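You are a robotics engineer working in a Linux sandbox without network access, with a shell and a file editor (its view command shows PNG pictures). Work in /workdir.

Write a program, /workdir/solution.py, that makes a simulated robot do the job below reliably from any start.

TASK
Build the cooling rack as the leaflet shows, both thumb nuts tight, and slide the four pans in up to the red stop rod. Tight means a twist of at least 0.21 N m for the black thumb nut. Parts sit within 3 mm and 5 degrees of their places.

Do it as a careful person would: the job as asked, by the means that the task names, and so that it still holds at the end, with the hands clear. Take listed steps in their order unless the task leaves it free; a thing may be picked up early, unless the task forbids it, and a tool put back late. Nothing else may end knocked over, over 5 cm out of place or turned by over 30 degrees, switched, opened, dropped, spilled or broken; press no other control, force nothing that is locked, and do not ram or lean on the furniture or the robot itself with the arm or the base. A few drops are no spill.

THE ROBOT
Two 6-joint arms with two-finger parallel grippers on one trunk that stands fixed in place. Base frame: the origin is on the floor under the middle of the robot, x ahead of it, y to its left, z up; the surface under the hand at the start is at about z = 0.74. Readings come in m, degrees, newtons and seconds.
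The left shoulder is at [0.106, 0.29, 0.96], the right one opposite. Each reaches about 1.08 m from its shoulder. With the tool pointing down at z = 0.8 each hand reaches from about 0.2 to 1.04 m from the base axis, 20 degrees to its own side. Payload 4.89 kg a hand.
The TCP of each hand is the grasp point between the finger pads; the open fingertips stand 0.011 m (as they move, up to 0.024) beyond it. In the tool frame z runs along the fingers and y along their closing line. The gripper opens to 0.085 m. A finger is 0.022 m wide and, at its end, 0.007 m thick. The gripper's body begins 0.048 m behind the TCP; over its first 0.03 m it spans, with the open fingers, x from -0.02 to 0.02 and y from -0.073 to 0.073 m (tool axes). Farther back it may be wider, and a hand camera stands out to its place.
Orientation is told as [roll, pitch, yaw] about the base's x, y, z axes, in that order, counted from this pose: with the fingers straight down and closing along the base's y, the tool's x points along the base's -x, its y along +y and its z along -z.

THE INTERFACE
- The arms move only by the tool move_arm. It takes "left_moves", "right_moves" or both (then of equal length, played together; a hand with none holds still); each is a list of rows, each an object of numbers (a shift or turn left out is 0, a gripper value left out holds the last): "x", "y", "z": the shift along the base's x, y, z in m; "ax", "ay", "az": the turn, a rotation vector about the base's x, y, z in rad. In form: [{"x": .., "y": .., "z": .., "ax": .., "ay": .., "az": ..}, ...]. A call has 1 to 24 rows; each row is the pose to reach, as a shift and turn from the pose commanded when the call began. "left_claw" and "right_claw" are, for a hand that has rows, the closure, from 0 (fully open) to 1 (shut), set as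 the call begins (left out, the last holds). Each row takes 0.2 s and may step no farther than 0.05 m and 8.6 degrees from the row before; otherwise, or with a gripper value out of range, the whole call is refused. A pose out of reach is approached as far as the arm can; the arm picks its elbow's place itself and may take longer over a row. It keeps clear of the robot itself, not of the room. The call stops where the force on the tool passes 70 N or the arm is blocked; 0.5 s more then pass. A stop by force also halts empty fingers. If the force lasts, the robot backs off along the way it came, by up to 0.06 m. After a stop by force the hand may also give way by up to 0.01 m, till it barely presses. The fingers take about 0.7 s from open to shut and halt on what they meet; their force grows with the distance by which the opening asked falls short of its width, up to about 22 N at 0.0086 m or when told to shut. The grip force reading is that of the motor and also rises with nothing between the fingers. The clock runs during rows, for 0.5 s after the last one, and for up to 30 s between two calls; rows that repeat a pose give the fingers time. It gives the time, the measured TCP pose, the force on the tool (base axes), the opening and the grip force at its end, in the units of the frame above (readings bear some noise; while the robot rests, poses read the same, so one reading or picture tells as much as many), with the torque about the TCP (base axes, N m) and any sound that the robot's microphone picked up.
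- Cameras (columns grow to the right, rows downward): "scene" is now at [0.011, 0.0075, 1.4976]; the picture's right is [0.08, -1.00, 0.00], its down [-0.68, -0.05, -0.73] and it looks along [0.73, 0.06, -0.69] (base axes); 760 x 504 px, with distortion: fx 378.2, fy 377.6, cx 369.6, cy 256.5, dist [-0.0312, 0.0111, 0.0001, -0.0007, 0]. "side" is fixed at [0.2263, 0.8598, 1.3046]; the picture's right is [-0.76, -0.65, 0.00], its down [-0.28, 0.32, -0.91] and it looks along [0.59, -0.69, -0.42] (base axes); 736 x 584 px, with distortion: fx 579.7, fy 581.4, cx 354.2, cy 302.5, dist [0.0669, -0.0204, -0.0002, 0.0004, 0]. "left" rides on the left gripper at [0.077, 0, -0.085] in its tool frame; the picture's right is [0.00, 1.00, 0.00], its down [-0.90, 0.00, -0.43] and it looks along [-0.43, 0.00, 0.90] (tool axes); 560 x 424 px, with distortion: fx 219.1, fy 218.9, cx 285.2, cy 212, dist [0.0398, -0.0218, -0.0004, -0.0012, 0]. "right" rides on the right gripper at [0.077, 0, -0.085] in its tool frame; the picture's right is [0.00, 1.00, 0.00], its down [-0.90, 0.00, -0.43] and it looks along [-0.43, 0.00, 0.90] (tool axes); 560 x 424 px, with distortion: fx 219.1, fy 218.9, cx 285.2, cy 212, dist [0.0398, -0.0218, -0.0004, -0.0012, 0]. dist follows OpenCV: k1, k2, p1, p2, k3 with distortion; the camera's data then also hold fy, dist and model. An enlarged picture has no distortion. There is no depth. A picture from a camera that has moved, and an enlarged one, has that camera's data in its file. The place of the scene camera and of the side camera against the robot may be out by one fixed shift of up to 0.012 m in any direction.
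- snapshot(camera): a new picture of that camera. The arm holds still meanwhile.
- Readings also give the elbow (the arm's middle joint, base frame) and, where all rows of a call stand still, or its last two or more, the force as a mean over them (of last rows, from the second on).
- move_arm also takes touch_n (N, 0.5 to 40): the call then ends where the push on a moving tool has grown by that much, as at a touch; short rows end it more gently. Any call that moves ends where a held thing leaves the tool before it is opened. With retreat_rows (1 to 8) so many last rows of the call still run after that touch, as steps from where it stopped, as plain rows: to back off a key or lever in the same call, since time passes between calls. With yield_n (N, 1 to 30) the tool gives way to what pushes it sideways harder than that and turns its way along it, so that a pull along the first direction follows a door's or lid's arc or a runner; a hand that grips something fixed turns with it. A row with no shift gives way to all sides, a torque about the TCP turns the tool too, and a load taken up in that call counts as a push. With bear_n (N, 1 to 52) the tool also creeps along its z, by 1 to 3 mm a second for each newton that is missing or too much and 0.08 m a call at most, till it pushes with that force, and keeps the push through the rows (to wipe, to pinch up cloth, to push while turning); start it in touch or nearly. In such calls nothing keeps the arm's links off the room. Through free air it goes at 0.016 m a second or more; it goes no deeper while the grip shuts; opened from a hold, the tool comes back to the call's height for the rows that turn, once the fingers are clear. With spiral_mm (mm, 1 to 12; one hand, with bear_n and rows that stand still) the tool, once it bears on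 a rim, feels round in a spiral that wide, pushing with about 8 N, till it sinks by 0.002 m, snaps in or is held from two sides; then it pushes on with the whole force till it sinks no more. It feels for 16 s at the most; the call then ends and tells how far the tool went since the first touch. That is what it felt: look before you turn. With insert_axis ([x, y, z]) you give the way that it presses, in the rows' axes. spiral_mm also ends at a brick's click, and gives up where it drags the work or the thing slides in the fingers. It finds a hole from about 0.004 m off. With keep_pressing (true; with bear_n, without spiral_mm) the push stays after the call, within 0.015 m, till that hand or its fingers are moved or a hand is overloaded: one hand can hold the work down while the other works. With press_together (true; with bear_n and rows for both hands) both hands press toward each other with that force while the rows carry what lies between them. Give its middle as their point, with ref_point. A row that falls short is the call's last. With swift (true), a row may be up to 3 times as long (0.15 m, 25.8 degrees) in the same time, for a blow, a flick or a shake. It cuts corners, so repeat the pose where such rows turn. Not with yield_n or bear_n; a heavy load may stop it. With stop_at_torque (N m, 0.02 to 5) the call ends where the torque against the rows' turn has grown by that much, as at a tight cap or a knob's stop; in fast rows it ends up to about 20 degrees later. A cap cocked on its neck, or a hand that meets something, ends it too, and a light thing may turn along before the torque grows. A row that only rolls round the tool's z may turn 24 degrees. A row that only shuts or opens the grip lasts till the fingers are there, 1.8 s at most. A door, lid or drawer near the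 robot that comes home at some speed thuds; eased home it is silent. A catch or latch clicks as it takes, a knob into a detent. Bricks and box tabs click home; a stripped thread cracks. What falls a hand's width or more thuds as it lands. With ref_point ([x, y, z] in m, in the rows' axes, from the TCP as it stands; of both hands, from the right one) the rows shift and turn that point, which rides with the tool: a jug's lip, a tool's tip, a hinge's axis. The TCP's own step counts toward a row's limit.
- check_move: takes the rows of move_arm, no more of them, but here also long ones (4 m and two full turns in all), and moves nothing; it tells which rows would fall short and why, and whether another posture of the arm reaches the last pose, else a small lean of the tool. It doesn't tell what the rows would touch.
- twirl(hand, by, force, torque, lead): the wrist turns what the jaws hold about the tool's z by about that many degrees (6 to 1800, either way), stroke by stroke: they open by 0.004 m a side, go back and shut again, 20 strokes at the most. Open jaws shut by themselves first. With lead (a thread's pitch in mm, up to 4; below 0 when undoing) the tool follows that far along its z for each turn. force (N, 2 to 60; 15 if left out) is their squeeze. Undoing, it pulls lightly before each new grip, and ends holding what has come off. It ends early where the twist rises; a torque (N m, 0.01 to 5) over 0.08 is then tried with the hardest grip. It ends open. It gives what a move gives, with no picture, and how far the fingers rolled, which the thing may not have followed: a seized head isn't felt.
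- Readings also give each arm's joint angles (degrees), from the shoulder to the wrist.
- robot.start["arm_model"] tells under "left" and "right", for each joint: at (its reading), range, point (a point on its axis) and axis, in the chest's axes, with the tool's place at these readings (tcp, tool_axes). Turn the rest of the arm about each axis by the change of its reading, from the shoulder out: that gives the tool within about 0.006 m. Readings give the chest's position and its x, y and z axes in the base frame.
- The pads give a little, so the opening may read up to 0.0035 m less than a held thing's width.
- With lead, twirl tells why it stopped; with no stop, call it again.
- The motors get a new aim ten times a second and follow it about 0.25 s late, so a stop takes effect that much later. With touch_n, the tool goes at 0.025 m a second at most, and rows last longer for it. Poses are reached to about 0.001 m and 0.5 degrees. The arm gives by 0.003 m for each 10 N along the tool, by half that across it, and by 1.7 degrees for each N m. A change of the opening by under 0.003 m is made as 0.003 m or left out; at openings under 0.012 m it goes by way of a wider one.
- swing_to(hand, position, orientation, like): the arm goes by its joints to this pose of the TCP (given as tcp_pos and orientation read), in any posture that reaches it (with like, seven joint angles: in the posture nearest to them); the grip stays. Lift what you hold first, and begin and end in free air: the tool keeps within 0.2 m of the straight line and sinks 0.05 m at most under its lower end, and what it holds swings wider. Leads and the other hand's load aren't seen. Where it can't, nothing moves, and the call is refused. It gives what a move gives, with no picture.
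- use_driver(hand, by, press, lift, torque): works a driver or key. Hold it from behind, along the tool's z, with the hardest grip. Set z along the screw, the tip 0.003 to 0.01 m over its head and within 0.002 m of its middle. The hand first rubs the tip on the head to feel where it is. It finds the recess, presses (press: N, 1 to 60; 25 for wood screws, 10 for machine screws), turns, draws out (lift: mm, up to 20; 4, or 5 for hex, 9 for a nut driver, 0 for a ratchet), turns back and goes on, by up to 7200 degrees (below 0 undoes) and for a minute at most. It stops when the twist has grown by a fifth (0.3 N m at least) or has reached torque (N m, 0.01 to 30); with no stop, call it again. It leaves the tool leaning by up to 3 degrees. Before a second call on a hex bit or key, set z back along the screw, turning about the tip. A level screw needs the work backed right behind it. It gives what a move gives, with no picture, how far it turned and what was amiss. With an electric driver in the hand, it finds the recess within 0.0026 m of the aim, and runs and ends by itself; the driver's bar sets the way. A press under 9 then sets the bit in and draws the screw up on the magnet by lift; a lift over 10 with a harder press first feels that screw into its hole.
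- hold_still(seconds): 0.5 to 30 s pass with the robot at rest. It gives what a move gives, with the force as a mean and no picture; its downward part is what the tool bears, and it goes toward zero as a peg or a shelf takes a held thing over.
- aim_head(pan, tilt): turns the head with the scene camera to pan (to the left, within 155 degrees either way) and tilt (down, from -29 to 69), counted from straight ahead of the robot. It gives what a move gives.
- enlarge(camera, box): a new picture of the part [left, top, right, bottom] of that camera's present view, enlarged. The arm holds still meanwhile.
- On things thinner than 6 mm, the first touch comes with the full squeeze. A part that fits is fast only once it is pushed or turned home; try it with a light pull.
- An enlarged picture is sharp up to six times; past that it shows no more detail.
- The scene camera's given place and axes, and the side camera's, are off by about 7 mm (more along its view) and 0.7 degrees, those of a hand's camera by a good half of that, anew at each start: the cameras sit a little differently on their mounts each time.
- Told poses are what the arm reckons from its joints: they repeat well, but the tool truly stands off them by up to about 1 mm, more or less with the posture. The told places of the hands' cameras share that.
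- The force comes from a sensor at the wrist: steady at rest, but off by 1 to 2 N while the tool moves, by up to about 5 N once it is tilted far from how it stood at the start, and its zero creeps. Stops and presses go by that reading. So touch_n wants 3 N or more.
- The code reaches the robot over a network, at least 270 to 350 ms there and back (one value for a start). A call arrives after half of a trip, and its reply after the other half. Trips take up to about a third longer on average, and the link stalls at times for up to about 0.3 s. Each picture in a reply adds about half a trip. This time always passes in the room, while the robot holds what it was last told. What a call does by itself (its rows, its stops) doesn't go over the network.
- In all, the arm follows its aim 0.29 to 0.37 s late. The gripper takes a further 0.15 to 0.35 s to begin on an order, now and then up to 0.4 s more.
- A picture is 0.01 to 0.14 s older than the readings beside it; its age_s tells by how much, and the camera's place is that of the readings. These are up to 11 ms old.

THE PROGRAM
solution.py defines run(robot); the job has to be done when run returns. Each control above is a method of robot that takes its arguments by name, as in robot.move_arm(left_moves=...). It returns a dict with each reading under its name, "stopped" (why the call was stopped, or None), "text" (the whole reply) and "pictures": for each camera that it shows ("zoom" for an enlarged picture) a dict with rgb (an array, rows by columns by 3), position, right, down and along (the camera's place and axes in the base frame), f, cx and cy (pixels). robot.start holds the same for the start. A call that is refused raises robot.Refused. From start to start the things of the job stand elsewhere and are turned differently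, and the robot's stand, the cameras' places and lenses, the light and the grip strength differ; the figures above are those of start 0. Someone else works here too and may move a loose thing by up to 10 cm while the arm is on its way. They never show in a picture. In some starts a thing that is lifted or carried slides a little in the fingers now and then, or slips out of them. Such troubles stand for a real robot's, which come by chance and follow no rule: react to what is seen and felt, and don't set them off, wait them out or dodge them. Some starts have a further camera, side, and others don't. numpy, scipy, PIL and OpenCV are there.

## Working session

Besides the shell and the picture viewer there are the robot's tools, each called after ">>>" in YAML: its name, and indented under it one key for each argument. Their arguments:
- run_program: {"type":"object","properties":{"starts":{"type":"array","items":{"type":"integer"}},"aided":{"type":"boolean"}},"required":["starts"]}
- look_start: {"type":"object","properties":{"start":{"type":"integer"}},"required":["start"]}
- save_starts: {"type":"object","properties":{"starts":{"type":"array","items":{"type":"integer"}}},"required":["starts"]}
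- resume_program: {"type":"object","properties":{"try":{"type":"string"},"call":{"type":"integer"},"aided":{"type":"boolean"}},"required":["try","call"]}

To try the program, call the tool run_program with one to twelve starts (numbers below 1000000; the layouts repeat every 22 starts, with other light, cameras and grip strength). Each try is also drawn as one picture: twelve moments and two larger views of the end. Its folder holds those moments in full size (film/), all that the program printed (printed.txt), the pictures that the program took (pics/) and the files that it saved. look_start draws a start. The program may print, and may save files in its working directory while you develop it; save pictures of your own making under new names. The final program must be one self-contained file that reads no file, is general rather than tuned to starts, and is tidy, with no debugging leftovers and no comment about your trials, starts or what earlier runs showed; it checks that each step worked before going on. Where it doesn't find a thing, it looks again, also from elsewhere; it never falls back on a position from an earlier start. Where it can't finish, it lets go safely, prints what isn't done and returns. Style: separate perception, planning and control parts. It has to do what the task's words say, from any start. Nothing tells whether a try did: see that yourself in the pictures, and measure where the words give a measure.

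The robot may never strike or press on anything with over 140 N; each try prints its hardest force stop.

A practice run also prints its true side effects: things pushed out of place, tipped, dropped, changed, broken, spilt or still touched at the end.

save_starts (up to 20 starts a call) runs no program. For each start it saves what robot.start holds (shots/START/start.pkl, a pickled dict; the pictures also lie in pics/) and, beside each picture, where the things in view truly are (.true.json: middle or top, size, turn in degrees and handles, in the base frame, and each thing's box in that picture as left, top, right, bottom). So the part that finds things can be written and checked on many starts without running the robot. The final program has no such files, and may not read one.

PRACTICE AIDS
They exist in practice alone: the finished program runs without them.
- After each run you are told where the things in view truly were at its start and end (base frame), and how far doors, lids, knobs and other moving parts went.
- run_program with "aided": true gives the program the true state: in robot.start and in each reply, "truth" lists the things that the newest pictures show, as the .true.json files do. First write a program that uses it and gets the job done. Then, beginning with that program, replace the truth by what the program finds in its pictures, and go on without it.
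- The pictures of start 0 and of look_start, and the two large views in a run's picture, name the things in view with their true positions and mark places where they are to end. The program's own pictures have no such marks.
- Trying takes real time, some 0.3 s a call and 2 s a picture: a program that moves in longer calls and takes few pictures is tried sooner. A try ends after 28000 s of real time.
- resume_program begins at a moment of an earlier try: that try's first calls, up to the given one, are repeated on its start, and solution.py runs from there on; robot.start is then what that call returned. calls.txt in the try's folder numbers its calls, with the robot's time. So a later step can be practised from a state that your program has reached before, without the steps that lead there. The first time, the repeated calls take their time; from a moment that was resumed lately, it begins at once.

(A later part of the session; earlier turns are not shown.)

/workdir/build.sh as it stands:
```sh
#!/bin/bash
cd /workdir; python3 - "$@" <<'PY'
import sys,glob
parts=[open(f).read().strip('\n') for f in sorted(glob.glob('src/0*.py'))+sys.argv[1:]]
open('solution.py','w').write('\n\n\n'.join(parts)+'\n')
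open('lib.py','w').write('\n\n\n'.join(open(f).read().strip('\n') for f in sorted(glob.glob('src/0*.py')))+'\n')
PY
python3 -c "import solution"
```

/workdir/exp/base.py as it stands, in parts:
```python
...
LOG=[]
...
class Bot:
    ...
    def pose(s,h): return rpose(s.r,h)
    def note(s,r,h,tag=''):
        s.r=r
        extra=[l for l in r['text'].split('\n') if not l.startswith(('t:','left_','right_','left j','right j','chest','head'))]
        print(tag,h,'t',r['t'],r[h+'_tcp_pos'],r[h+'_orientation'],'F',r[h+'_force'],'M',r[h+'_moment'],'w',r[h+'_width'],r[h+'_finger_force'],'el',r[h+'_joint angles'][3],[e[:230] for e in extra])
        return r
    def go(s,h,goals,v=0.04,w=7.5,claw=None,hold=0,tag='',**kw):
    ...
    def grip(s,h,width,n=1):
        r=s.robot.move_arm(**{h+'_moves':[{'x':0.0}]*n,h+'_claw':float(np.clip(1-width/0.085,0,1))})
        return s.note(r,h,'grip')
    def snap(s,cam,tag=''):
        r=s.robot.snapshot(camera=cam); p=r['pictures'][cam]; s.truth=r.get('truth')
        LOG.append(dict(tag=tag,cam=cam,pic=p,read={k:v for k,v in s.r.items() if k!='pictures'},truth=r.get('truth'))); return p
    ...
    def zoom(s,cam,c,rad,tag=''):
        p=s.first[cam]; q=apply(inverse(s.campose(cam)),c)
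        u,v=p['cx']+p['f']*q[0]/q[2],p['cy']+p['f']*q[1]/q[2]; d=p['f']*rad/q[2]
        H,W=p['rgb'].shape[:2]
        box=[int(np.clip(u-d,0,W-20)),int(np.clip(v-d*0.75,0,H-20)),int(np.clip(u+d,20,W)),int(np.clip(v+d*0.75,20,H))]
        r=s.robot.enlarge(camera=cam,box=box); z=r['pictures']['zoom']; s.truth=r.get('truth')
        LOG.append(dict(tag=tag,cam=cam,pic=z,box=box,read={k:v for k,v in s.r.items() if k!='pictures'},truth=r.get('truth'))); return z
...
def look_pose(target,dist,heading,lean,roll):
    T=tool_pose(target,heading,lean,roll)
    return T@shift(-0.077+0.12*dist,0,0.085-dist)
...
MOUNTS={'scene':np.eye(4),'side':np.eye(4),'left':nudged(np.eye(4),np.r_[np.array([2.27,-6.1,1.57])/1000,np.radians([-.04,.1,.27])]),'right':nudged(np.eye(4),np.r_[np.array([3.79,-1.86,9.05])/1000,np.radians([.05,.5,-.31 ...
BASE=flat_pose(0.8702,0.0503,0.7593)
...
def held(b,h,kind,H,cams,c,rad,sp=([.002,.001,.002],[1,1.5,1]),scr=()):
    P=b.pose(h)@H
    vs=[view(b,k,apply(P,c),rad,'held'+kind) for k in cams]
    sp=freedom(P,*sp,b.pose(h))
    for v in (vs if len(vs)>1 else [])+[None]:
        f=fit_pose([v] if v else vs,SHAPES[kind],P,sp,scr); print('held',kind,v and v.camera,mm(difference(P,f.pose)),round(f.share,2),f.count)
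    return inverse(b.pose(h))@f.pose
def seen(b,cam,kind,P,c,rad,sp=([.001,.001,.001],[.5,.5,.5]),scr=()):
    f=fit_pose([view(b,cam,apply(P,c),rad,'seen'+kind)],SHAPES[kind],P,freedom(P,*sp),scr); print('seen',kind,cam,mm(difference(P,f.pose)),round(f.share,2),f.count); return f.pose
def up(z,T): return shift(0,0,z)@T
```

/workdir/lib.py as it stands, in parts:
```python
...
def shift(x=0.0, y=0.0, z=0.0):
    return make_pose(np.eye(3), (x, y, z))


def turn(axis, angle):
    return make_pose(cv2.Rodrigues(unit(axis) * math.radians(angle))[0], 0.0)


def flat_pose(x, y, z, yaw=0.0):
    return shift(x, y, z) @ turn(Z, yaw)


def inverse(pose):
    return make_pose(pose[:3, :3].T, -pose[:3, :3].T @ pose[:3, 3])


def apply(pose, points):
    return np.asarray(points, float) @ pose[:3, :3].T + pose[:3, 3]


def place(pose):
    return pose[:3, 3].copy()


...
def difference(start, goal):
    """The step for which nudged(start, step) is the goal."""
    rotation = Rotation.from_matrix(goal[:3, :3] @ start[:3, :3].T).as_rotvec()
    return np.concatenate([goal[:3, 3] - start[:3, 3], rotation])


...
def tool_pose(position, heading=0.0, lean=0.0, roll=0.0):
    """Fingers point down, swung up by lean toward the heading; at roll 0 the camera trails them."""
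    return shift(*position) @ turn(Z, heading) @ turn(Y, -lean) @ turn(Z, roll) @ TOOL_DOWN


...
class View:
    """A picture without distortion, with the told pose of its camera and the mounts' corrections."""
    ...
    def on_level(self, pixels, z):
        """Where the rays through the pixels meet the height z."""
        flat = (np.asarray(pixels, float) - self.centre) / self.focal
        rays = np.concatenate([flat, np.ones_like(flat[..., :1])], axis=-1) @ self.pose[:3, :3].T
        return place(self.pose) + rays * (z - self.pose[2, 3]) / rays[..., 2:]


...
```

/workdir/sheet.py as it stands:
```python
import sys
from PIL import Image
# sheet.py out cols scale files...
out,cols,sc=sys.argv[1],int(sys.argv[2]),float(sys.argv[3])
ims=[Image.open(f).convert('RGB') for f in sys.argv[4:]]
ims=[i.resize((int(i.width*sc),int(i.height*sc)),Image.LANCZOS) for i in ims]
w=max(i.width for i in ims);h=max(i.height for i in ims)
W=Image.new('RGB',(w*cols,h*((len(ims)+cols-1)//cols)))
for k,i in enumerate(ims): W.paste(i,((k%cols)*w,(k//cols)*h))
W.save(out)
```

```bash
cd /workdir; grep -v '^ err\|^grip' runs/009_start0/printed.txt | cut -c1-210 | head -34
```

```text
open left t 380.7 [0.8604, 0.1502, 0.979] [0.1, -0.2, -60.0] F [-0.7, -0.2, 1.7] M [0.05, -0.1, -0.01] w 0.0392 0.1 el 35.7 []
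shut left t 383.5 [0.8603, 0.1501, 0.979] [0.1, -0.2, -60.0] F [-1.6, -0.3, 1.9] M [0.04, -0.12, -0.01] w 0.0273 22.1 el 35.7 []
4 -64.2 [-0.03, -0.13, 0.02] [-1.4, 0.2, 1.2]
8 -67.9 [0.02, -0.17, 0.01] [-1.8, -0.1, 1.2]
12 -72.2 [-0.03, -0.08, 0.01] [-0.7, 0.4, 1.4]
16 -76.1 [-0.04, -0.07, 0.02] [-0.6, 0.4, 1.7]
20 -80.2 [-0.05, -0.12, 0.0] [-0.9, 0.2, 1.3]
24 -84.0 [-0.04, -0.03, 0.02] [-1.2, -0.7, 0.9]
28 -88.1 [-0.02, -0.11, 0.03] [-1.3, 0.2, 1.4]
32 -91.9 [-0.01, -0.09, 0.02] [-0.9, 0.0, 1.7]
36 -96.2 [0.01, -0.16, 0.05] [-1.2, -0.2, 1.7]
40 -100.0 [0.0, -0.06, 0.0] [-0.5, -0.1, 1.8]
44 -103.9 [0.04, -0.14, 0.0] [-2.0, -0.2, 1.5]
48 -108.2 [-0.03, -0.12, 0.0] [-1.3, 0.2, 2.1]
52 -112.1 [-0.09, -0.14, 0.02] [-1.3, 0.7, 1.5]
56 -116.0 [0.0, -0.09, 0.01] [-1.6, 0.0, 1.8]
[0.03, -0.1, 0.0]
[-0.03, -0.13, -0.02]
[0.02, -0.12, -0.01]
seen nut right [-0.13 -0.27  0.43  0.    0.    0.  ] 1.0 90
held nut None [ 0.43  0.73  0.09  0.08 -0.15  0.  ] 0.86 90
seat [-0.73 -0.   -5.08 -0.18 -0.27  0.13]
-65 434.3 [0.29 0.36 0.03 0.1  0.09 0.2 ] [-0.6, -0.4, -0.7] [-0.06, 0.06, 0.01] 0.0273 32.6 None False
65 438.5 [ 0.69  0.09 -0.17 -0.03  0.11 -0.07] [-0.9, 0.4, 0.4] [-0.06, -0.12, -0.03] 0.0385 30.7 None False
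-65 445.2 [ 0.29  0.26 -0.22  0.02  0.15  0.18] [-0.8, -0.4, -0.6] [-0.08, -0.02, 0.0] 0.026 32.6 None False
65 449.1 [ 0.29 -0.11 -0.22 -0.03  0.21 -0.04] [-0.7, 0.6, -0.1] [-0.07, -0.08, -0.05] 0.0385 30.9 None False
-65 455.7 [ 0.59  0.46 -0.17  0.1   0.09 -0.2 ] [0.3, -0.5, 0.0] [0.0, 0.05, 0.04] 0.026 32.3 None False
65 459.7 [ 0.69 -0.21  0.73 -0.43  0.31  0.08] [-0.7, 0.4, 0.4] [-0.05, -0.08, -0.02] 0.0385 30.1 None False
-65 465.5 [ 0.79  0.16 -0.21  0.16  0.17  0.3 ] [-0.8, -0.2, -0.3] [-0.03, 0.01, 0.01] 0.0268 32.6 None False
65 469.9 [ 0.49 -0.11 -1.01 -0.33  0.4   0.01] [-0.5, 0.8, -0.6] [-0.08, -0.06, -0.02] 0.0381 30.4 None False
-65 476.7 [ 0.29 -0.34 -0.46  0.24  0.11 -0.07] [0.6, 0.0, -0.6] [-0.2, 0.05, 0.02] 0.0275 33.1 None False
65 480.7 [ 0.19 -0.01  0.34 -0.13  0.02  0.1 ] [-0.8, 0.6, 0.3] [-0.09, -0.08, -0.04] 0.0385 31.3 None False
-65 488.1 [ 0.29 -0.04 -0.11  0.03  0.01  0.  ] [0.7, 0.0, 0.1] [-0.08, 0.13, 0.02] 0.0275 33.2 None False
65 492.2 [ 0.39  0.39 -0.11 -0.03  0.21 -0.04] [-0.7, 0.5, 0.4] [-0.07, -0.09, -0.04] 0.0381 31.0 None False
```

```bash
cd /workdir; grep -c '^-65' runs/009_start0/printed.txt; tail -1 runs/009_start0/calls.txt; cat > exp/e6.py <<'EOF'
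def main(b):
    b.first=pickle.load(open('/workdir/shots/0/start.pkl','rb'))['pictures']
    S=BASE@shift(-0.01,0.1,0.193)
    b.go('left',[tool_pose((0.7,0.2,1.05),30),S@tool_pose((0,0,0.06),60),S@tool_pose((0,0,0.0265),60)],w=8.4)
    b.grip('left',0); b.note(b.robot.hold_still(seconds=0.5),'left','shut')
    b.go('left',[S@tool_pose((0,0,0.0265),-30),S@tool_pose((0,0,0.026),-120)],w=8,stop_at_torque=0.1)
    def steps(h,step,n,lim):
        for k in range(1,n):
            T=b.pose(h); c=place(T@shift(0,0,0.0235)); d=difference(T,shift(*c)@turn(Z,-step)@shift(*-c)@T)
            r=b.robot.move_arm(**{h+'_moves':[dict(zip(('x','y','z','ax','ay','az'),map(float,d)))]*2}); b.r=r; print(k*step,r[h+'_orientation'][2],r[h+'_moment'],r[h+'_force'],r['text'].split('head pan')[1][20:])
            if abs(r[h+'_moment'][2])>lim: break
        for k in range(2): print(b.robot.hold_still(seconds=0.5)[h+'_moment'])
    steps('left',3,22,0.5)
    b.grip('left',0.04); b.go('left',[up(0.05,b.pose('left')),tool_pose((0.65,0.3,1.05)),look_pose((0.64,-0.125,0.78),0.36,-75,80,0)])
    P=flat_pose(.6962,-.1315,.7397,6)
    G=tool_pose((-0.0535,0,0.006),0,28,90)@shift(0,0,-0.0235)
    b.go('right',[tool_pose((0.6,-0.2,0.9),0,28,90),P@G@shift(0,0,-0.05)],claw=1-0.016/0.085)
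    P=seen(b,'right','pan',P,(0,0,.01),.13)
    b.go('right',P@G,v=0.01); b.zoom('left',apply(P,(-0.04,0,0.02)),0.05)
    b.grip('right',0); T=b.pose('right'); H=inverse(T)@P; b.zoom('left',apply(P,(-0.04,0,0.02)),0.05)
    b.go('right',up(0.03,T),v=0.005);  b.zoom('left',apply(P,(-0.0,0,0.05)),0.09); b.snap('right')
    H=held(b,'right','pan',H,['right','left'],(0,0,.01),.13,([.002,.002,.002],[5,1,1]))
EOF
./build.sh exp/base.py exp/e6.py
```

```text
18
229 621.4 s move_arm
```

>>> resume_program:
  try: "runs/009_start0"
  call: 229

```text
start 0: the program ran to its end; ended at 673 s after 30 calls; force stops 0; side effects: cooler pan is still touched; picture: runs/010_start0/film.png
truly, at the start (base frame, m): side frame middle [0.91, 0.541, 0.857], turned -113.0 degrees; side frame middle [0.886, 0.485, 0.857], turned -113.0 degrees; red stop rod middle [0.788, 0.561, 0.838], turned -23.0 degrees; wooden top bar middle [0.796, -0.344, 0.754], turned -2.0 degrees; black bun pan middle [0.697, -0.132, 0.75], turned -84.0 degrees; silver bun pan middle [0.859, -0.212, 0.75], turned -94.0 degrees; black bun pan middle [0.936, 0.291, 0.75], turned -87.0 degrees; silver bun pan middle [0.74, 0.315, 0.75], turned -95.0 degrees; black thumb nut middle [0.887, -0.474, 0.747], turned 11.0 degrees; black thumb nut middle [0.791, -0.414, 0.747], turned 110.0 degrees; wooden frame holder middle [0.866, 0.528, 0.751], turned -113.0 degrees
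truly, at the end (base frame, m): side frame middle [0.86, -0.044, 0.855], turned 90.0 degrees; side frame middle [0.86, 0.144, 0.855], turned -90.0 degrees; red stop rod middle [0.933, 0.05, 0.836], turned -24.0 degrees; wooden top bar middle [0.86, 0.051, 0.959], turned 90.0 degrees; black bun pan middle [0.701, -0.131, 0.786], turned -83.0 degrees; silver bun pan middle [0.859, -0.212, 0.75], turned -94.0 degrees; black bun pan middle [0.936, 0.291, 0.75], turned -87.0 degrees; silver bun pan middle [0.74, 0.315, 0.75], turned -95.0 degrees; black thumb nut middle [0.86, -0.05, 0.96], turned 49.0 degrees; black thumb nut middle [0.86, 0.15, 0.96], turned 86.0 degrees; blue rack base middle [0.87, 0.05, 0.75], turned -90.0 degrees
 err [-0.7 -0.2  0.4] [-0.1  0.1 -0.2] left t 626.3 [0.8595, 0.1501, 0.9792] [0.0, 0.1, 59.8] F [-0.9, 0.7, 1.7] M [-0.13, -0.1, 0.01] w 0.04 0.1 el 35.4 []
grip left t 627.8 [0.8597, 0.1503, 0.9789] [-0.1, 0.1, 59.8] F [0.0, 0.5, 0.8] M [-0.07, -0.1, 0.03] w 0.0264 21.7 el 35.6 []
shut left t 629.1 [0.8597, 0.1502, 0.9789] [-0.1, 0.1, 59.8] F [-0.1, 0.2, 1.1] M [-0.03, -0.14, 0.02] w 0.0264 21.6 el 35.6 []
 err [-0.1  0.5  0.2] [-0.1  0.1 31.8] left t 634.2 [0.8601, 0.1508, 0.9785] [-0.1, -0.1, -88.2] F [-1.1, 1.0, 1.0] M [-0.09, -0.14, -0.13] w 0.026 21.5 el 35.2 ['stopped in row 22 (left hand): the torque grew by the amount asked; the commanded pose is now the measured one']
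3 -90.5 [0.0, -0.03, 0.18] [-0.1, 0.2, 1.4] 
6 -93.6 [-0.01, -0.11, 0.21] [-0.5, 0.5, 1.0] 
9 -96.5 [-0.04, -0.12, 0.2] [-0.9, 0.2, 1.0] 
12 -99.5 [-0.07, -0.15, 0.26] [-0.9, 0.5, 0.9] 
15 -102.5 [-0.06, -0.12, 0.29] [-0.7, 0.3, 1.3] 
18 -105.3 [-0.01, -0.12, 0.29] [-0.5, 0.2, 0.8] 
21 -108.5 [0.02, -0.14, 0.33] [-0.6, 0.3, 1.4] 
24 -111.2 [-0.07, -0.12, 0.37] [-0.5, 0.5, 0.6] 
27 -114.5 [-0.06, -0.09, 0.39] [-0.5, 0.4, 1.1] 
30 -117.0 [-0.12, -0.1, 0.51] [-0.5, 0.8, 0.8] 
[-0.09, -0.08, 0.27]
[-0.16, -0.05, 0.19]
grip left t 651.3 [0.8604, 0.1509, 0.9785] [-0.1, -0.1, -118.1] F [-0.5, 0.9, 1.1] M [-0.14, -0.08, 0.02] w 0.0405 0.0 el 35.1 []
 err [-0.3  0.1 -0.1] [-0.2 -0.   0. ] left t 660.0 [0.5711, 0.131, 0.8609] [-0.2, -80.2, -74.8] F [-2.5, 1.3, 0.1] M [0.02, 0.03, 0.26] w 0.0405 0.0 el 128.0 []
 err [-0.6  0.5 -0.1] [-0.2  0.2 -0. ] right t 664.1 [0.6081, -0.1402, 0.8105] [-27.8, 0.2, 96.0] F [-0.7, 0.3, -0.3] M [-0.03, -0.09, -0.02] w 0.0165 0.1 el 120.6 []
seen pan right [ 0.11  0.57  0.37 -0.13  0.16  0.47] 0.91 307
 err [ 0.2 -0.2  0.1] [-0.1 -0.3 -0.1] right t 666.6 [0.6325, -0.1383, 0.7671] [-28.1, 0.2, 96.4] F [-1.1, -0.1, -0.1] M [-0.01, -0.13, 0.02] w 0.0165 0.0 el 117.0 []
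grip right t 668.5 [0.6327, -0.1385, 0.7666] [-27.9, 0.2, 96.4] F [-1.2, 0.2, 0.0] M [-0.06, -0.02, -0.01] w 0.0035 18.9 el 116.9 []
 err [ 0.2 -0.2  0.9] [0. 0. 0.] right t 671.3 [0.6329, -0.1387, 0.7975] [-27.9, 0.2, 96.4] F [-0.9, 0.4, -2.1] M [-0.07, -0.04, -0.03] w 0.0035 18.6 el 117.0 []
held pan right [ 4.78  0.57  5.19  0.77 -5.35  0.22] 0.76 313
held pan left [ 3.29  0.89  3.96  0.78 -5.4   0.17] 0.88 213
held pan None [ 4.94  0.57  4.67  0.75 -5.42  0.23] 0.8 527
real 72.74141192436218
```

```bash
cd /workdir; head -22 runs/010_start0/printed.txt | cut -c1-250; P=runs/010_start0/pics; python3 sheet.py pics/c.png 3 0.8 $(ls $P/*.png | tail -7 | head -6)
```

```text
 err [-0.7 -0.2  0.4] [-0.1  0.1 -0.2] left t 626.3 [0.8595, 0.1501, 0.9792] [0.0, 0.1, 59.8] F [-0.9, 0.7, 1.7] M [-0.13, -0.1, 0.01] w 0.04 0.1 el 35.4 []
grip left t 627.8 [0.8597, 0.1503, 0.9789] [-0.1, 0.1, 59.8] F [0.0, 0.5, 0.8] M [-0.07, -0.1, 0.03] w 0.0264 21.7 el 35.6 []
shut left t 629.1 [0.8597, 0.1502, 0.9789] [-0.1, 0.1, 59.8] F [-0.1, 0.2, 1.1] M [-0.03, -0.14, 0.02] w 0.0264 21.6 el 35.6 []
 err [-0.1  0.5  0.2] [-0.1  0.1 31.8] left t 634.2 [0.8601, 0.1508, 0.9785] [-0.1, -0.1, -88.2] F [-1.1, 1.0, 1.0] M [-0.09, -0.14, -0.13] w 0.026 21.5 el 35.2 ['stopped in row 22 (left hand): the torque grew by the amount asked; the commanded pose 
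3 -90.5 [0.0, -0.03, 0.18] [-0.1, 0.2, 1.4] 
6 -93.6 [-0.01, -0.11, 0.21] [-0.5, 0.5, 1.0] 
9 -96.5 [-0.04, -0.12, 0.2] [-0.9, 0.2, 1.0] 
12 -99.5 [-0.07, -0.15, 0.26] [-0.9, 0.5, 0.9] 
15 -102.5 [-0.06, -0.12, 0.29] [-0.7, 0.3, 1.3] 
18 -105.3 [-0.01, -0.12, 0.29] [-0.5, 0.2, 0.8] 
21 -108.5 [0.02, -0.14, 0.33] [-0.6, 0.3, 1.4] 
24 -111.2 [-0.07, -0.12, 0.37] [-0.5, 0.5, 0.6] 
27 -114.5 [-0.06, -0.09, 0.39] [-0.5, 0.4, 1.1] 
30 -117.0 [-0.12, -0.1, 0.51] [-0.5, 0.8, 0.8] 
[-0.09, -0.08, 0.27]
[-0.16, -0.05, 0.19]
grip left t 651.3 [0.8604, 0.1509, 0.9785] [-0.1, -0.1, -118.1] F [-0.5, 0.9, 1.1] M [-0.14, -0.08, 0.02] w 0.0405 0.0 el 35.1 []
 err [-0.3  0.1 -0.1] [-0.2 -0.   0. ] left t 660.0 [0.5711, 0.131, 0.8609] [-0.2, -80.2, -74.8] F [-2.5, 1.3, 0.1] M [0.02, 0.03, 0.26] w 0.0405 0.0 el 128.0 []
 err [-0.6  0.5 -0.1] [-0.2  0.2 -0. ] right t 664.1 [0.6081, -0.1402, 0.8105] [-27.8, 0.2, 96.0] F [-0.7, 0.3, -0.3] M [-0.03, -0.09, -0.02] w 0.0165 0.1 el 120.6 []
seen pan right [ 0.11  0.57  0.37 -0.13  0.16  0.47] 0.91 307
 err [ 0.2 -0.2  0.1] [-0.1 -0.3 -0.1] right t 666.6 [0.6325, -0.1383, 0.7671] [-28.1, 0.2, 96.4] F [-1.1, -0.1, -0.1] M [-0.01, -0.13, 0.02] w 0.0165 0.0 el 117.0 []
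grip right t 668.5 [0.6327, -0.1385, 0.7666] [-27.9, 0.2, 96.4] F [-1.2, 0.2, 0.0] M [-0.06, -0.02, -0.01] w 0.0035 18.9 el 116.9 []
```

View /workdir/pics/c.png

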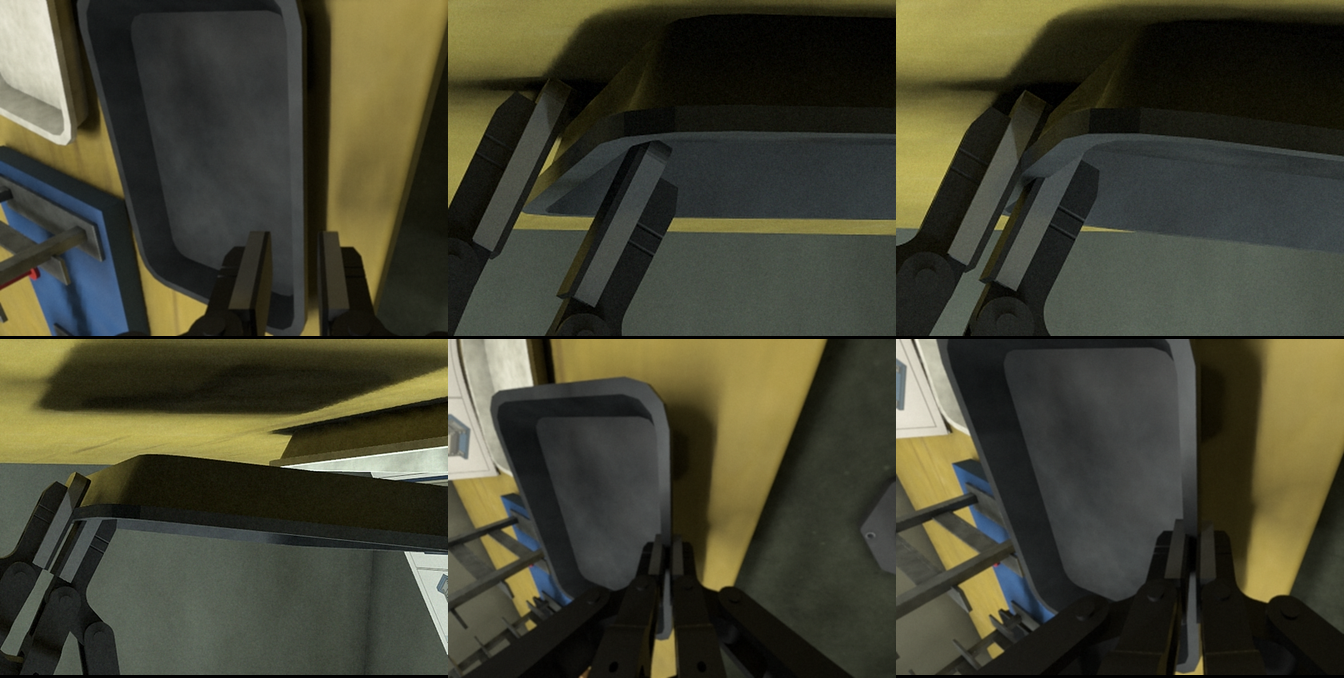

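```bash
cd /workdir
cat > exp/e7.py <<'EOF'
def main(b):
    s=b.robot.start; n=16; a={}
    for h,y in(('left',.62),('right',-.62)):
        d=np.array([0.36,y,1.08])-s[h+'_tcp_pos']; a[h+'_moves']=[dict(zip('xyz',map(float,d*(i+1)/n))) for i in range(n)]
    b.r=b.robot.move_arm(**a)
    p=b.snap('scene','wide'); g=cv2.GaussianBlur(p['rgb'],(0,0),1).astype(float)+4
    def big(m):
        n,lab,st,c=cv2.connectedComponentsWithStats(m.astype(np.uint8)); k=1+np.argmax(st[1:,4]); return st[k],c[k],lab==k
    st,_,m=big((g[...,2]<0.62*g[...,1])&(g[...,1]>50)); x,y,w,h=map(int,st[:4])
    for box in([x,max(0,y-5),x+int(w*.56),y+h],[x+int(w*.44),max(0,y-5),x+w,y+h]):
        r=b.robot.enlarge(camera='scene',box=box); LOG.append(dict(tag='tile',cam='scene',pic=r['pictures']['zoom'],box=box,truth=r.get('truth')))
    v=View('scene',p,MOUNTS)
    B=v.on_level(big((g[...,2]>1.5*g[...,0])&ndimage.binary_fill_holes(m)|((g[...,2]>2*g[...,0])&(np.abs(np.arange(760)-380)<120)))[1],0.76)
    b.zoom('scene',B,0.16,'base')
    b.zoom('scene',B+[-0.02,0.45,0.07],0.24,'holder')
    b.zoom('scene',B+[0.18,-0.33,0.11],0.25,'leaf')
EOF
./build.sh exp/base.py exp/e7.py
```

```text
(no output)
```

>>> run_program:
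  starts: [0,1,2,3,4,5,6,7,8,9,10]
  aided: true

```text
start 0: the program ran to its end; ended at 7 s after 7 calls; force stops 0; side effects: none; picture: runs/011_start0/film.png
truly, at the start (base frame, m): side frame middle [0.91, 0.541, 0.857], turned -113.0 degrees; side frame middle [0.886, 0.485, 0.857], turned -113.0 degrees; red stop rod middle [0.788, 0.561, 0.838], turned -23.0 degrees; wooden top bar middle [0.796, -0.344, 0.754], turned -2.0 degrees; black bun pan middle [0.697, -0.132, 0.75], turned -84.0 degrees; silver bun pan middle [0.859, -0.212, 0.75], turned -94.0 degrees; black bun pan middle [0.936, 0.291, 0.75], turned -87.0 degrees; silver bun pan middle [0.74, 0.315, 0.75], turned -95.0 degrees; black thumb nut middle [0.887, -0.474, 0.747], turned 11.0 degrees; black thumb nut middle [0.791, -0.414, 0.747], turned 110.0 degrees; wooden frame holder middle [0.866, 0.528, 0.751], turned -113.0 degrees
truly, at the end (base frame, m): side frame middle [0.91, 0.541, 0.857], turned -113.0 degrees; side frame middle [0.886, 0.485, 0.857], turned -113.0 degrees; red stop rod middle [0.788, 0.561, 0.838], turned -23.0 degrees; wooden top bar middle [0.796, -0.344, 0.754], turned -2.0 degrees; black bun pan middle [0.697, -0.132, 0.75], turned -84.0 degrees; silver bun pan middle [0.859, -0.212, 0.75], turned -94.0 degrees; black bun pan middle [0.936, 0.291, 0.75], turned -87.0 degrees; silver bun pan middle [0.74, 0.315, 0.75], turned -95.0 degrees; black thumb nut middle [0.887, -0.474, 0.747], turned 11.0 degrees; black thumb nut middle [0.791, -0.414, 0.747], turned 110.0 degrees
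real 7.143064737319946

start 1: the program ran to its end; ended at 7 s after 7 calls; force stops 0; side effects: none; picture: runs/011_start1/film.png
truly, at the start (base frame, m): side frame middle [0.854, 0.327, 0.857], turned -92.0 degrees; side frame middle [0.852, 0.267, 0.857], turned -92.0 degrees; red stop rod middle [0.733, 0.303, 0.838], turned -2.0 degrees; wooden top bar middle [0.879, -0.644, 0.754], turned 21.0 degrees; black bun pan middle [0.695, -0.318, 0.75], turned -95.0 degrees; silver bun pan middle [0.944, -0.419, 0.75], turned -115.0 degrees; black bun pan middle [0.968, 0.121, 0.75], turned -14.0 degrees; silver bun pan middle [0.691, 0.113, 0.75], turned -96.0 degrees; black thumb nut middle [0.808, -0.389, 0.747], turned 84.0 degrees; black thumb nut middle [0.764, -0.501, 0.747], turned 162.0 degrees; wooden frame holder middle [0.818, 0.299, 0.751], turned -92.0 degrees
truly, at the end (base frame, m): side frame middle [0.854, 0.327, 0.857], turned -92.0 degrees; side frame middle [0.852, 0.267, 0.857], turned -92.0 degrees; red stop rod middle [0.733, 0.303, 0.838], turned -2.0 degrees; wooden top bar middle [0.879, -0.644, 0.754], turned 21.0 degrees; black bun pan middle [0.695, -0.318, 0.75], turned -95.0 degrees; silver bun pan middle [0.944, -0.419, 0.75], turned -115.0 degrees; black bun pan middle [0.968, 0.121, 0.75], turned -14.0 degrees; silver bun pan middle [0.691, 0.113, 0.75], turned -96.0 degrees; black thumb nut middle [0.808, -0.389, 0.747], turned 84.0 degrees; black thumb nut middle [0.764, -0.501, 0.747], turned 162.0 degrees
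real 6.6833014488220215

start 2: the program ran to its end; ended at 7 s after 7 calls; force stops 0; side effects: none; picture: runs/011_start2/film.png
truly, at the start (base frame, m): side frame middle [0.902, 0.512, 0.857], turned -65.0 degrees; side frame middle [0.928, 0.458, 0.857], turned -65.0 degrees; red stop rod middle [0.806, 0.435, 0.838], turned 25.0 degrees; wooden top bar middle [0.912, -0.475, 0.754], turned -12.0 degrees; black bun pan middle [0.695, -0.211, 0.75], turned 97.0 degrees; silver bun pan middle [0.912, -0.247, 0.75], turned -168.0 degrees; black bun pan middle [0.996, 0.236, 0.75], turned 175.0 degrees; silver bun pan middle [0.729, 0.247, 0.75], turned -76.0 degrees; black thumb nut middle [0.903, -0.555, 0.747], turned 148.0 degrees; black thumb nut middle [0.656, -0.416, 0.747], turned -179.0 degrees
truly, at the end (base frame, m): side frame middle [0.902, 0.512, 0.857], turned -65.0 degrees; side frame middle [0.928, 0.458, 0.857], turned -65.0 degrees; red stop rod middle [0.806, 0.435, 0.838], turned 25.0 degrees; wooden top bar middle [0.912, -0.475, 0.754], turned -12.0 degrees; black bun pan middle [0.695, -0.211, 0.75], turned 97.0 degrees; silver bun pan middle [0.912, -0.247, 0.75], turned -168.0 degrees; black bun pan middle [0.996, 0.236, 0.75], turned 175.0 degrees; silver bun pan middle [0.729, 0.247, 0.75], turned -76.0 degrees; black thumb nut middle [0.903, -0.555, 0.747], turned 148.0 degrees; black thumb nut middle [0.656, -0.416, 0.747], turned -179.0 degrees
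real 7.328017234802246

start 3: the program ran to its end; ended at 7 s after 7 calls; force stops 0; side effects: none; picture: runs/011_start3/film.png
truly, at the start (base frame, m): side frame middle [0.927, 0.473, 0.857], turned -94.0 degrees; side frame middle [0.923, 0.413, 0.857], turned -94.0 degrees; red stop rod middle [0.805, 0.451, 0.838], turned -4.0 degrees; wooden top bar middle [0.774, -0.315, 0.754], turned 90.0 degrees; black bun pan middle [0.681, -0.183, 0.75], turned -90.0 degrees; silver bun pan middle [0.901, -0.248, 0.75], turned -103.0 degrees; black bun pan middle [0.906, 0.243, 0.75], turned -97.0 degrees; silver bun pan middle [0.711, 0.261, 0.75], turned -107.0 degrees; black thumb nut middle [0.65, -0.333, 0.747], turned 126.0 degrees; black thumb nut middle [0.718, -0.466, 0.747], turned 75.0 degrees; wooden frame holder middle [0.89, 0.446, 0.751], turned -94.0 degrees
truly, at the end (base frame, m): side frame middle [0.927, 0.473, 0.857], turned -94.0 degrees; side frame middle [0.923, 0.413, 0.857], turned -94.0 degrees; red stop rod middle [0.805, 0.451, 0.838], turned -4.0 degrees; wooden top bar middle [0.774, -0.315, 0.754], turned 90.0 degrees; black bun pan middle [0.681, -0.183, 0.75], turned -90.0 degrees; silver bun pan middle [0.901, -0.248, 0.75], turned -103.0 degrees; black bun pan middle [0.906, 0.243, 0.75], turned -97.0 degrees; silver bun pan middle [0.711, 0.261, 0.75], turned -107.0 degrees; black thumb nut middle [0.65, -0.333, 0.747], turned 126.0 degrees; black thumb nut middle [0.718, -0.466, 0.747], turned 75.0 degrees
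real 7.68972373008728

start 4: the program ran to its end; ended at 7 s after 7 calls; force stops 0; side effects: none; picture: runs/011_start4/film.png
truly, at the start (base frame, m): side frame middle [0.927, 0.402, 0.857], turned -100.0 degrees; side frame middle [0.917, 0.343, 0.857], turned -100.0 degrees; red stop rod middle [0.804, 0.394, 0.838], turned -10.0 degrees; wooden top bar middle [0.718, -0.653, 0.754], turned -165.0 degrees; black bun pan middle [0.701, -0.399, 0.75], turned -97.0 degrees; silver bun pan middle [0.908, -0.414, 0.75], turned -27.0 degrees; black bun pan middle [0.933, 0.163, 0.75], turned -100.0 degrees; silver bun pan middle [0.69, 0.124, 0.75], turned -93.0 degrees; black thumb nut middle [0.724, -0.565, 0.747], turned 63.0 degrees; black thumb nut middle [0.919, -0.639, 0.747], turned 135.0 degrees; wooden frame holder middle [0.888, 0.38, 0.751], turned -100.0 degrees
truly, at the end (base frame, m): side frame middle [0.927, 0.402, 0.857], turned -100.0 degrees; side frame middle [0.917, 0.343, 0.857], turned -100.0 degrees; red stop rod middle [0.804, 0.394, 0.838], turned -10.0 degrees; wooden top bar middle [0.718, -0.653, 0.754], turned -165.0 degrees; black bun pan middle [0.701, -0.399, 0.75], turned -97.0 degrees; silver bun pan middle [0.908, -0.414, 0.75], turned -27.0 degrees; black bun pan middle [0.933, 0.163, 0.75], turned -100.0 degrees; silver bun pan middle [0.69, 0.124, 0.75], turned -93.0 degrees; black thumb nut middle [0.724, -0.565, 0.747], turned 63.0 degrees; black thumb nut middle [0.919, -0.639, 0.747], turned 135.0 degrees
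real 8.305726051330566

start 5: the program ran to its end; ended at 7 s after 7 calls; force stops 0; side effects: none; picture: runs/011_start5/film.png
truly, at the start (base frame, m): side frame middle [0.942, 0.426, 0.857], turned -87.0 degrees; side frame middle [0.946, 0.366, 0.857], turned -87.0 degrees; red stop rod middle [0.824, 0.391, 0.838], turned 3.0 degrees; wooden top bar middle [0.735, -0.437, 0.754], turned -177.0 degrees; black bun pan middle [0.687, -0.304, 0.75], turned -90.0 degrees; silver bun pan middle [0.896, -0.326, 0.75], turned -2.0 degrees; black bun pan middle [1.024, 0.185, 0.75], turned 163.0 degrees; silver bun pan middle [0.704, 0.192, 0.75], turned -99.0 degrees; black thumb nut middle [0.953, -0.468, 0.747], turned -159.0 degrees; black thumb nut middle [0.712, -0.515, 0.747], turned -26.0 degrees; wooden frame holder middle [0.909, 0.395, 0.751], turned -87.0 degrees
truly, at the end (base frame, m): side frame middle [0.942, 0.426, 0.857], turned -87.0 degrees; side frame middle [0.946, 0.366, 0.857], turned -87.0 degrees; red stop rod middle [0.824, 0.391, 0.838], turned 3.0 degrees; wooden top bar middle [0.735, -0.437, 0.754], turned -177.0 degrees; black bun pan middle [0.687, -0.304, 0.75], turned -90.0 degrees; silver bun pan middle [0.896, -0.326, 0.75], turned -2.0 degrees; black bun pan middle [1.024, 0.185, 0.75], turned 163.0 degrees; silver bun pan middle [0.704, 0.192, 0.75], turned -99.0 degrees; black thumb nut middle [0.953, -0.468, 0.747], turned -159.0 degrees; black thumb nut middle [0.712, -0.515, 0.747], turned -26.0 degrees
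real 7.084589719772339

start 6: the program ran to its end; ended at 7 s after 7 calls; force stops 0; side effects: none; picture: runs/011_start6/film.png
truly, at the start (base frame, m): side frame middle [0.878, 0.516, 0.857], turned -93.0 degrees; side frame middle [0.875, 0.456, 0.857], turned -93.0 degrees; red stop rod middle [0.756, 0.493, 0.838], turned -3.0 degrees; wooden top bar middle [0.796, -0.362, 0.754], turned -176.0 degrees; black bun pan middle [0.706, -0.198, 0.75], turned 88.0 degrees; silver bun pan middle [0.879, -0.192, 0.75], turned -88.0 degrees; black bun pan middle [0.939, 0.335, 0.75], turned 176.0 degrees; silver bun pan middle [0.701, 0.303, 0.75], turned -96.0 degrees; black thumb nut middle [0.86, -0.438, 0.747], turned 170.0 degrees; black thumb nut middle [0.69, -0.449, 0.747], turned -49.0 degrees; wooden frame holder middle [0.841, 0.488, 0.751], turned -93.0 degrees
truly, at the end (base frame, m): side frame middle [0.878, 0.516, 0.857], turned -93.0 degrees; side frame middle [0.875, 0.456, 0.857], turned -93.0 degrees; red stop rod middle [0.756, 0.493, 0.838], turned -3.0 degrees; wooden top bar middle [0.796, -0.362, 0.754], turned -176.0 degrees; black bun pan middle [0.706, -0.198, 0.75], turned 88.0 degrees; silver bun pan middle [0.879, -0.192, 0.75], turned -88.0 degrees; black bun pan middle [0.939, 0.335, 0.75], turned 176.0 degrees; silver bun pan middle [0.701, 0.303, 0.75], turned -96.0 degrees; black thumb nut middle [0.86, -0.438, 0.747], turned 170.0 degrees; black thumb nut middle [0.69, -0.449, 0.747], turned -49.0 degrees
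real 6.831594467163086

start 7: the program ran to its end; ended at 7 s after 7 calls; force stops 0; side effects: none; picture: runs/011_start7/film.png
truly, at the start (base frame, m): side frame middle [0.853, 0.429, 0.857], turned -87.0 degrees; side frame middle [0.857, 0.369, 0.857], turned -87.0 degrees; red stop rod middle [0.735, 0.394, 0.838], turned 3.0 degrees; wooden top bar middle [0.879, -0.46, 0.754], turned -173.0 degrees; black bun pan middle [0.697, -0.254, 0.75], turned -94.0 degrees; silver bun pan middle [0.92, -0.304, 0.75], turned -82.0 degrees; black bun pan middle [1.015, 0.214, 0.75], turned -18.0 degrees; silver bun pan middle [0.688, 0.147, 0.75], turned -78.0 degrees; black thumb nut middle [0.942, -0.553, 0.747], turned 123.0 degrees; black thumb nut middle [0.745, -0.544, 0.747], turned 80.0 degrees; wooden frame holder middle [0.82, 0.399, 0.751], turned -87.0 degrees
truly, at the end (base frame, m): side frame middle [0.853, 0.429, 0.857], turned -87.0 degrees; side frame middle [0.857, 0.369, 0.857], turned -87.0 degrees; red stop rod middle [0.735, 0.394, 0.838], turned 3.0 degrees; wooden top bar middle [0.879, -0.46, 0.754], turned -173.0 degrees; black bun pan middle [0.697, -0.254, 0.75], turned -94.0 degrees; silver bun pan middle [0.92, -0.304, 0.75], turned -82.0 degrees; black bun pan middle [1.015, 0.214, 0.75], turned -18.0 degrees; silver bun pan middle [0.688, 0.147, 0.75], turned -78.0 degrees; black thumb nut middle [0.942, -0.553, 0.747], turned 123.0 degrees; black thumb nut middle [0.745, -0.544, 0.747], turned 80.0 degrees
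real 7.218834161758423

start 8: the program ran to its end; ended at 8 s after 7 calls; force stops 0; side effects: none; picture: runs/011_start8/film.png
truly, at the start (base frame, m): side frame middle [0.833, 0.399, 0.857], turned -90.0 degrees; side frame middle [0.834, 0.339, 0.857], turned -90.0 degrees; red stop rod middle [0.714, 0.369, 0.838], turned 0.0 degrees; wooden top bar middle [0.733, -0.464, 0.754], turned 171.0 degrees; black bun pan middle [0.708, -0.292, 0.75], turned -93.0 degrees; silver bun pan middle [0.869, -0.297, 0.75], turned -83.0 degrees; black bun pan middle [0.905, 0.203, 0.75], turned -88.0 degrees; silver bun pan middle [0.7, 0.199, 0.75], turned -89.0 degrees; black thumb nut middle [0.908, -0.459, 0.747], turned -71.0 degrees; black thumb nut middle [0.742, -0.574, 0.747], turned 19.0 degrees; wooden frame holder middle [0.799, 0.37, 0.751], turned -90.0 degrees; blue rack base middle [0.87, -0.05, 0.75], turned -90.0 degrees
truly, at the end (base frame, m): side frame middle [0.833, 0.399, 0.857], turned -90.0 degrees; side frame middle [0.834, 0.339, 0.857], turned -90.0 degrees; red stop rod middle [0.714, 0.369, 0.838], turned 0.0 degrees; wooden top bar middle [0.733, -0.464, 0.754], turned 171.0 degrees; black bun pan middle [0.708, -0.292, 0.75], turned -93.0 degrees; silver bun pan middle [0.869, -0.297, 0.75], turned -83.0 degrees; black bun pan middle [0.905, 0.203, 0.75], turned -88.0 degrees; silver bun pan middle [0.7, 0.199, 0.75], turned -89.0 degrees; black thumb nut middle [0.908, -0.459, 0.747], turned -71.0 degrees; black thumb nut middle [0.742, -0.574, 0.747], turned 19.0 degrees
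real 8.442983150482178

start 9: the program ran to its end; ended at 7 s after 7 calls; force stops 0; side effects: none; picture: runs/011_start9/film.png
truly, at the start (base frame, m): side frame middle [0.906, 0.371, 0.857], turned -109.0 degrees; side frame middle [0.886, 0.314, 0.857], turned -109.0 degrees; red stop rod middle [0.783, 0.382, 0.838], turned -19.0 degrees; wooden top bar middle [0.781, -0.622, 0.754], turned -176.0 degrees; black bun pan middle [0.727, -0.295, 0.75], turned -91.0 degrees; silver bun pan middle [0.915, -0.342, 0.75], turned -11.0 degrees; black bun pan middle [0.98, 0.166, 0.75], turned -7.0 degrees; silver bun pan middle [0.748, 0.125, 0.75], turned -88.0 degrees; black thumb nut middle [0.852, -0.549, 0.747], turned -120.0 degrees; black thumb nut middle [0.933, -0.496, 0.747], turned -3.0 degrees
truly, at the end (base frame, m): side frame middle [0.906, 0.371, 0.857], turned -109.0 degrees; side frame middle [0.886, 0.314, 0.857], turned -109.0 degrees; red stop rod middle [0.783, 0.382, 0.838], turned -19.0 degrees; wooden top bar middle [0.781, -0.622, 0.754], turned -176.0 degrees; black bun pan middle [0.727, -0.295, 0.75], turned -91.0 degrees; silver bun pan middle [0.915, -0.342, 0.75], turned -11.0 degrees; black bun pan middle [0.98, 0.166, 0.75], turned -7.0 degrees; silver bun pan middle [0.748, 0.125, 0.75], turned -88.0 degrees; black thumb nut middle [0.852, -0.549, 0.747], turned -120.0 degrees; black thumb nut middle [0.933, -0.496, 0.747], turned -3.0 degrees
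real 7.961263656616211

start 10: the program ran to its end; ended at 8 s after 7 calls; force stops 0; side effects: none; picture: runs/011_start10/film.png
truly, at the start (base frame, m): side frame middle [0.91, 0.42, 0.857], turned -108.0 degrees; side frame middle [0.892, 0.363, 0.857], turned -108.0 degrees; red stop rod middle [0.787, 0.429, 0.838], turned -18.0 degrees; wooden top bar middle [0.867, -0.445, 0.754], turned -10.0 degrees; black bun pan middle [0.702, -0.269, 0.75], turned -90.0 degrees; silver bun pan middle [0.891, -0.288, 0.75], turned 167.0 degrees; black bun pan middle [0.958, 0.202, 0.75], turned -94.0 degrees; silver bun pan middle [0.766, 0.194, 0.75], turned 177.0 degrees; black thumb nut middle [0.668, -0.479, 0.747], turned -118.0 degrees; black thumb nut middle [0.859, -0.525, 0.747], turned -61.0 degrees
truly, at the end (base frame, m): side frame middle [0.91, 0.42, 0.857], turned -108.0 degrees; side frame middle [0.892, 0.363, 0.857], turned -108.0 degrees; red stop rod middle [0.787, 0.429, 0.838], turned -18.0 degrees; wooden top bar middle [0.867, -0.445, 0.754], turned -10.0 degrees; black bun pan middle [0.702, -0.269, 0.75], turned -90.0 degrees; silver bun pan middle [0.891, -0.288, 0.75], turned 167.0 degrees; black bun pan middle [0.958, 0.202, 0.75], turned -94.0 degrees; silver bun pan middle [0.766, 0.194, 0.75], turned 177.0 degrees; black thumb nut middle [0.668, -0.479, 0.747], turned -118.0 degrees; black thumb nut middle [0.859, -0.525, 0.747], turned -61.0 degrees
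real 8.535640001296997
```

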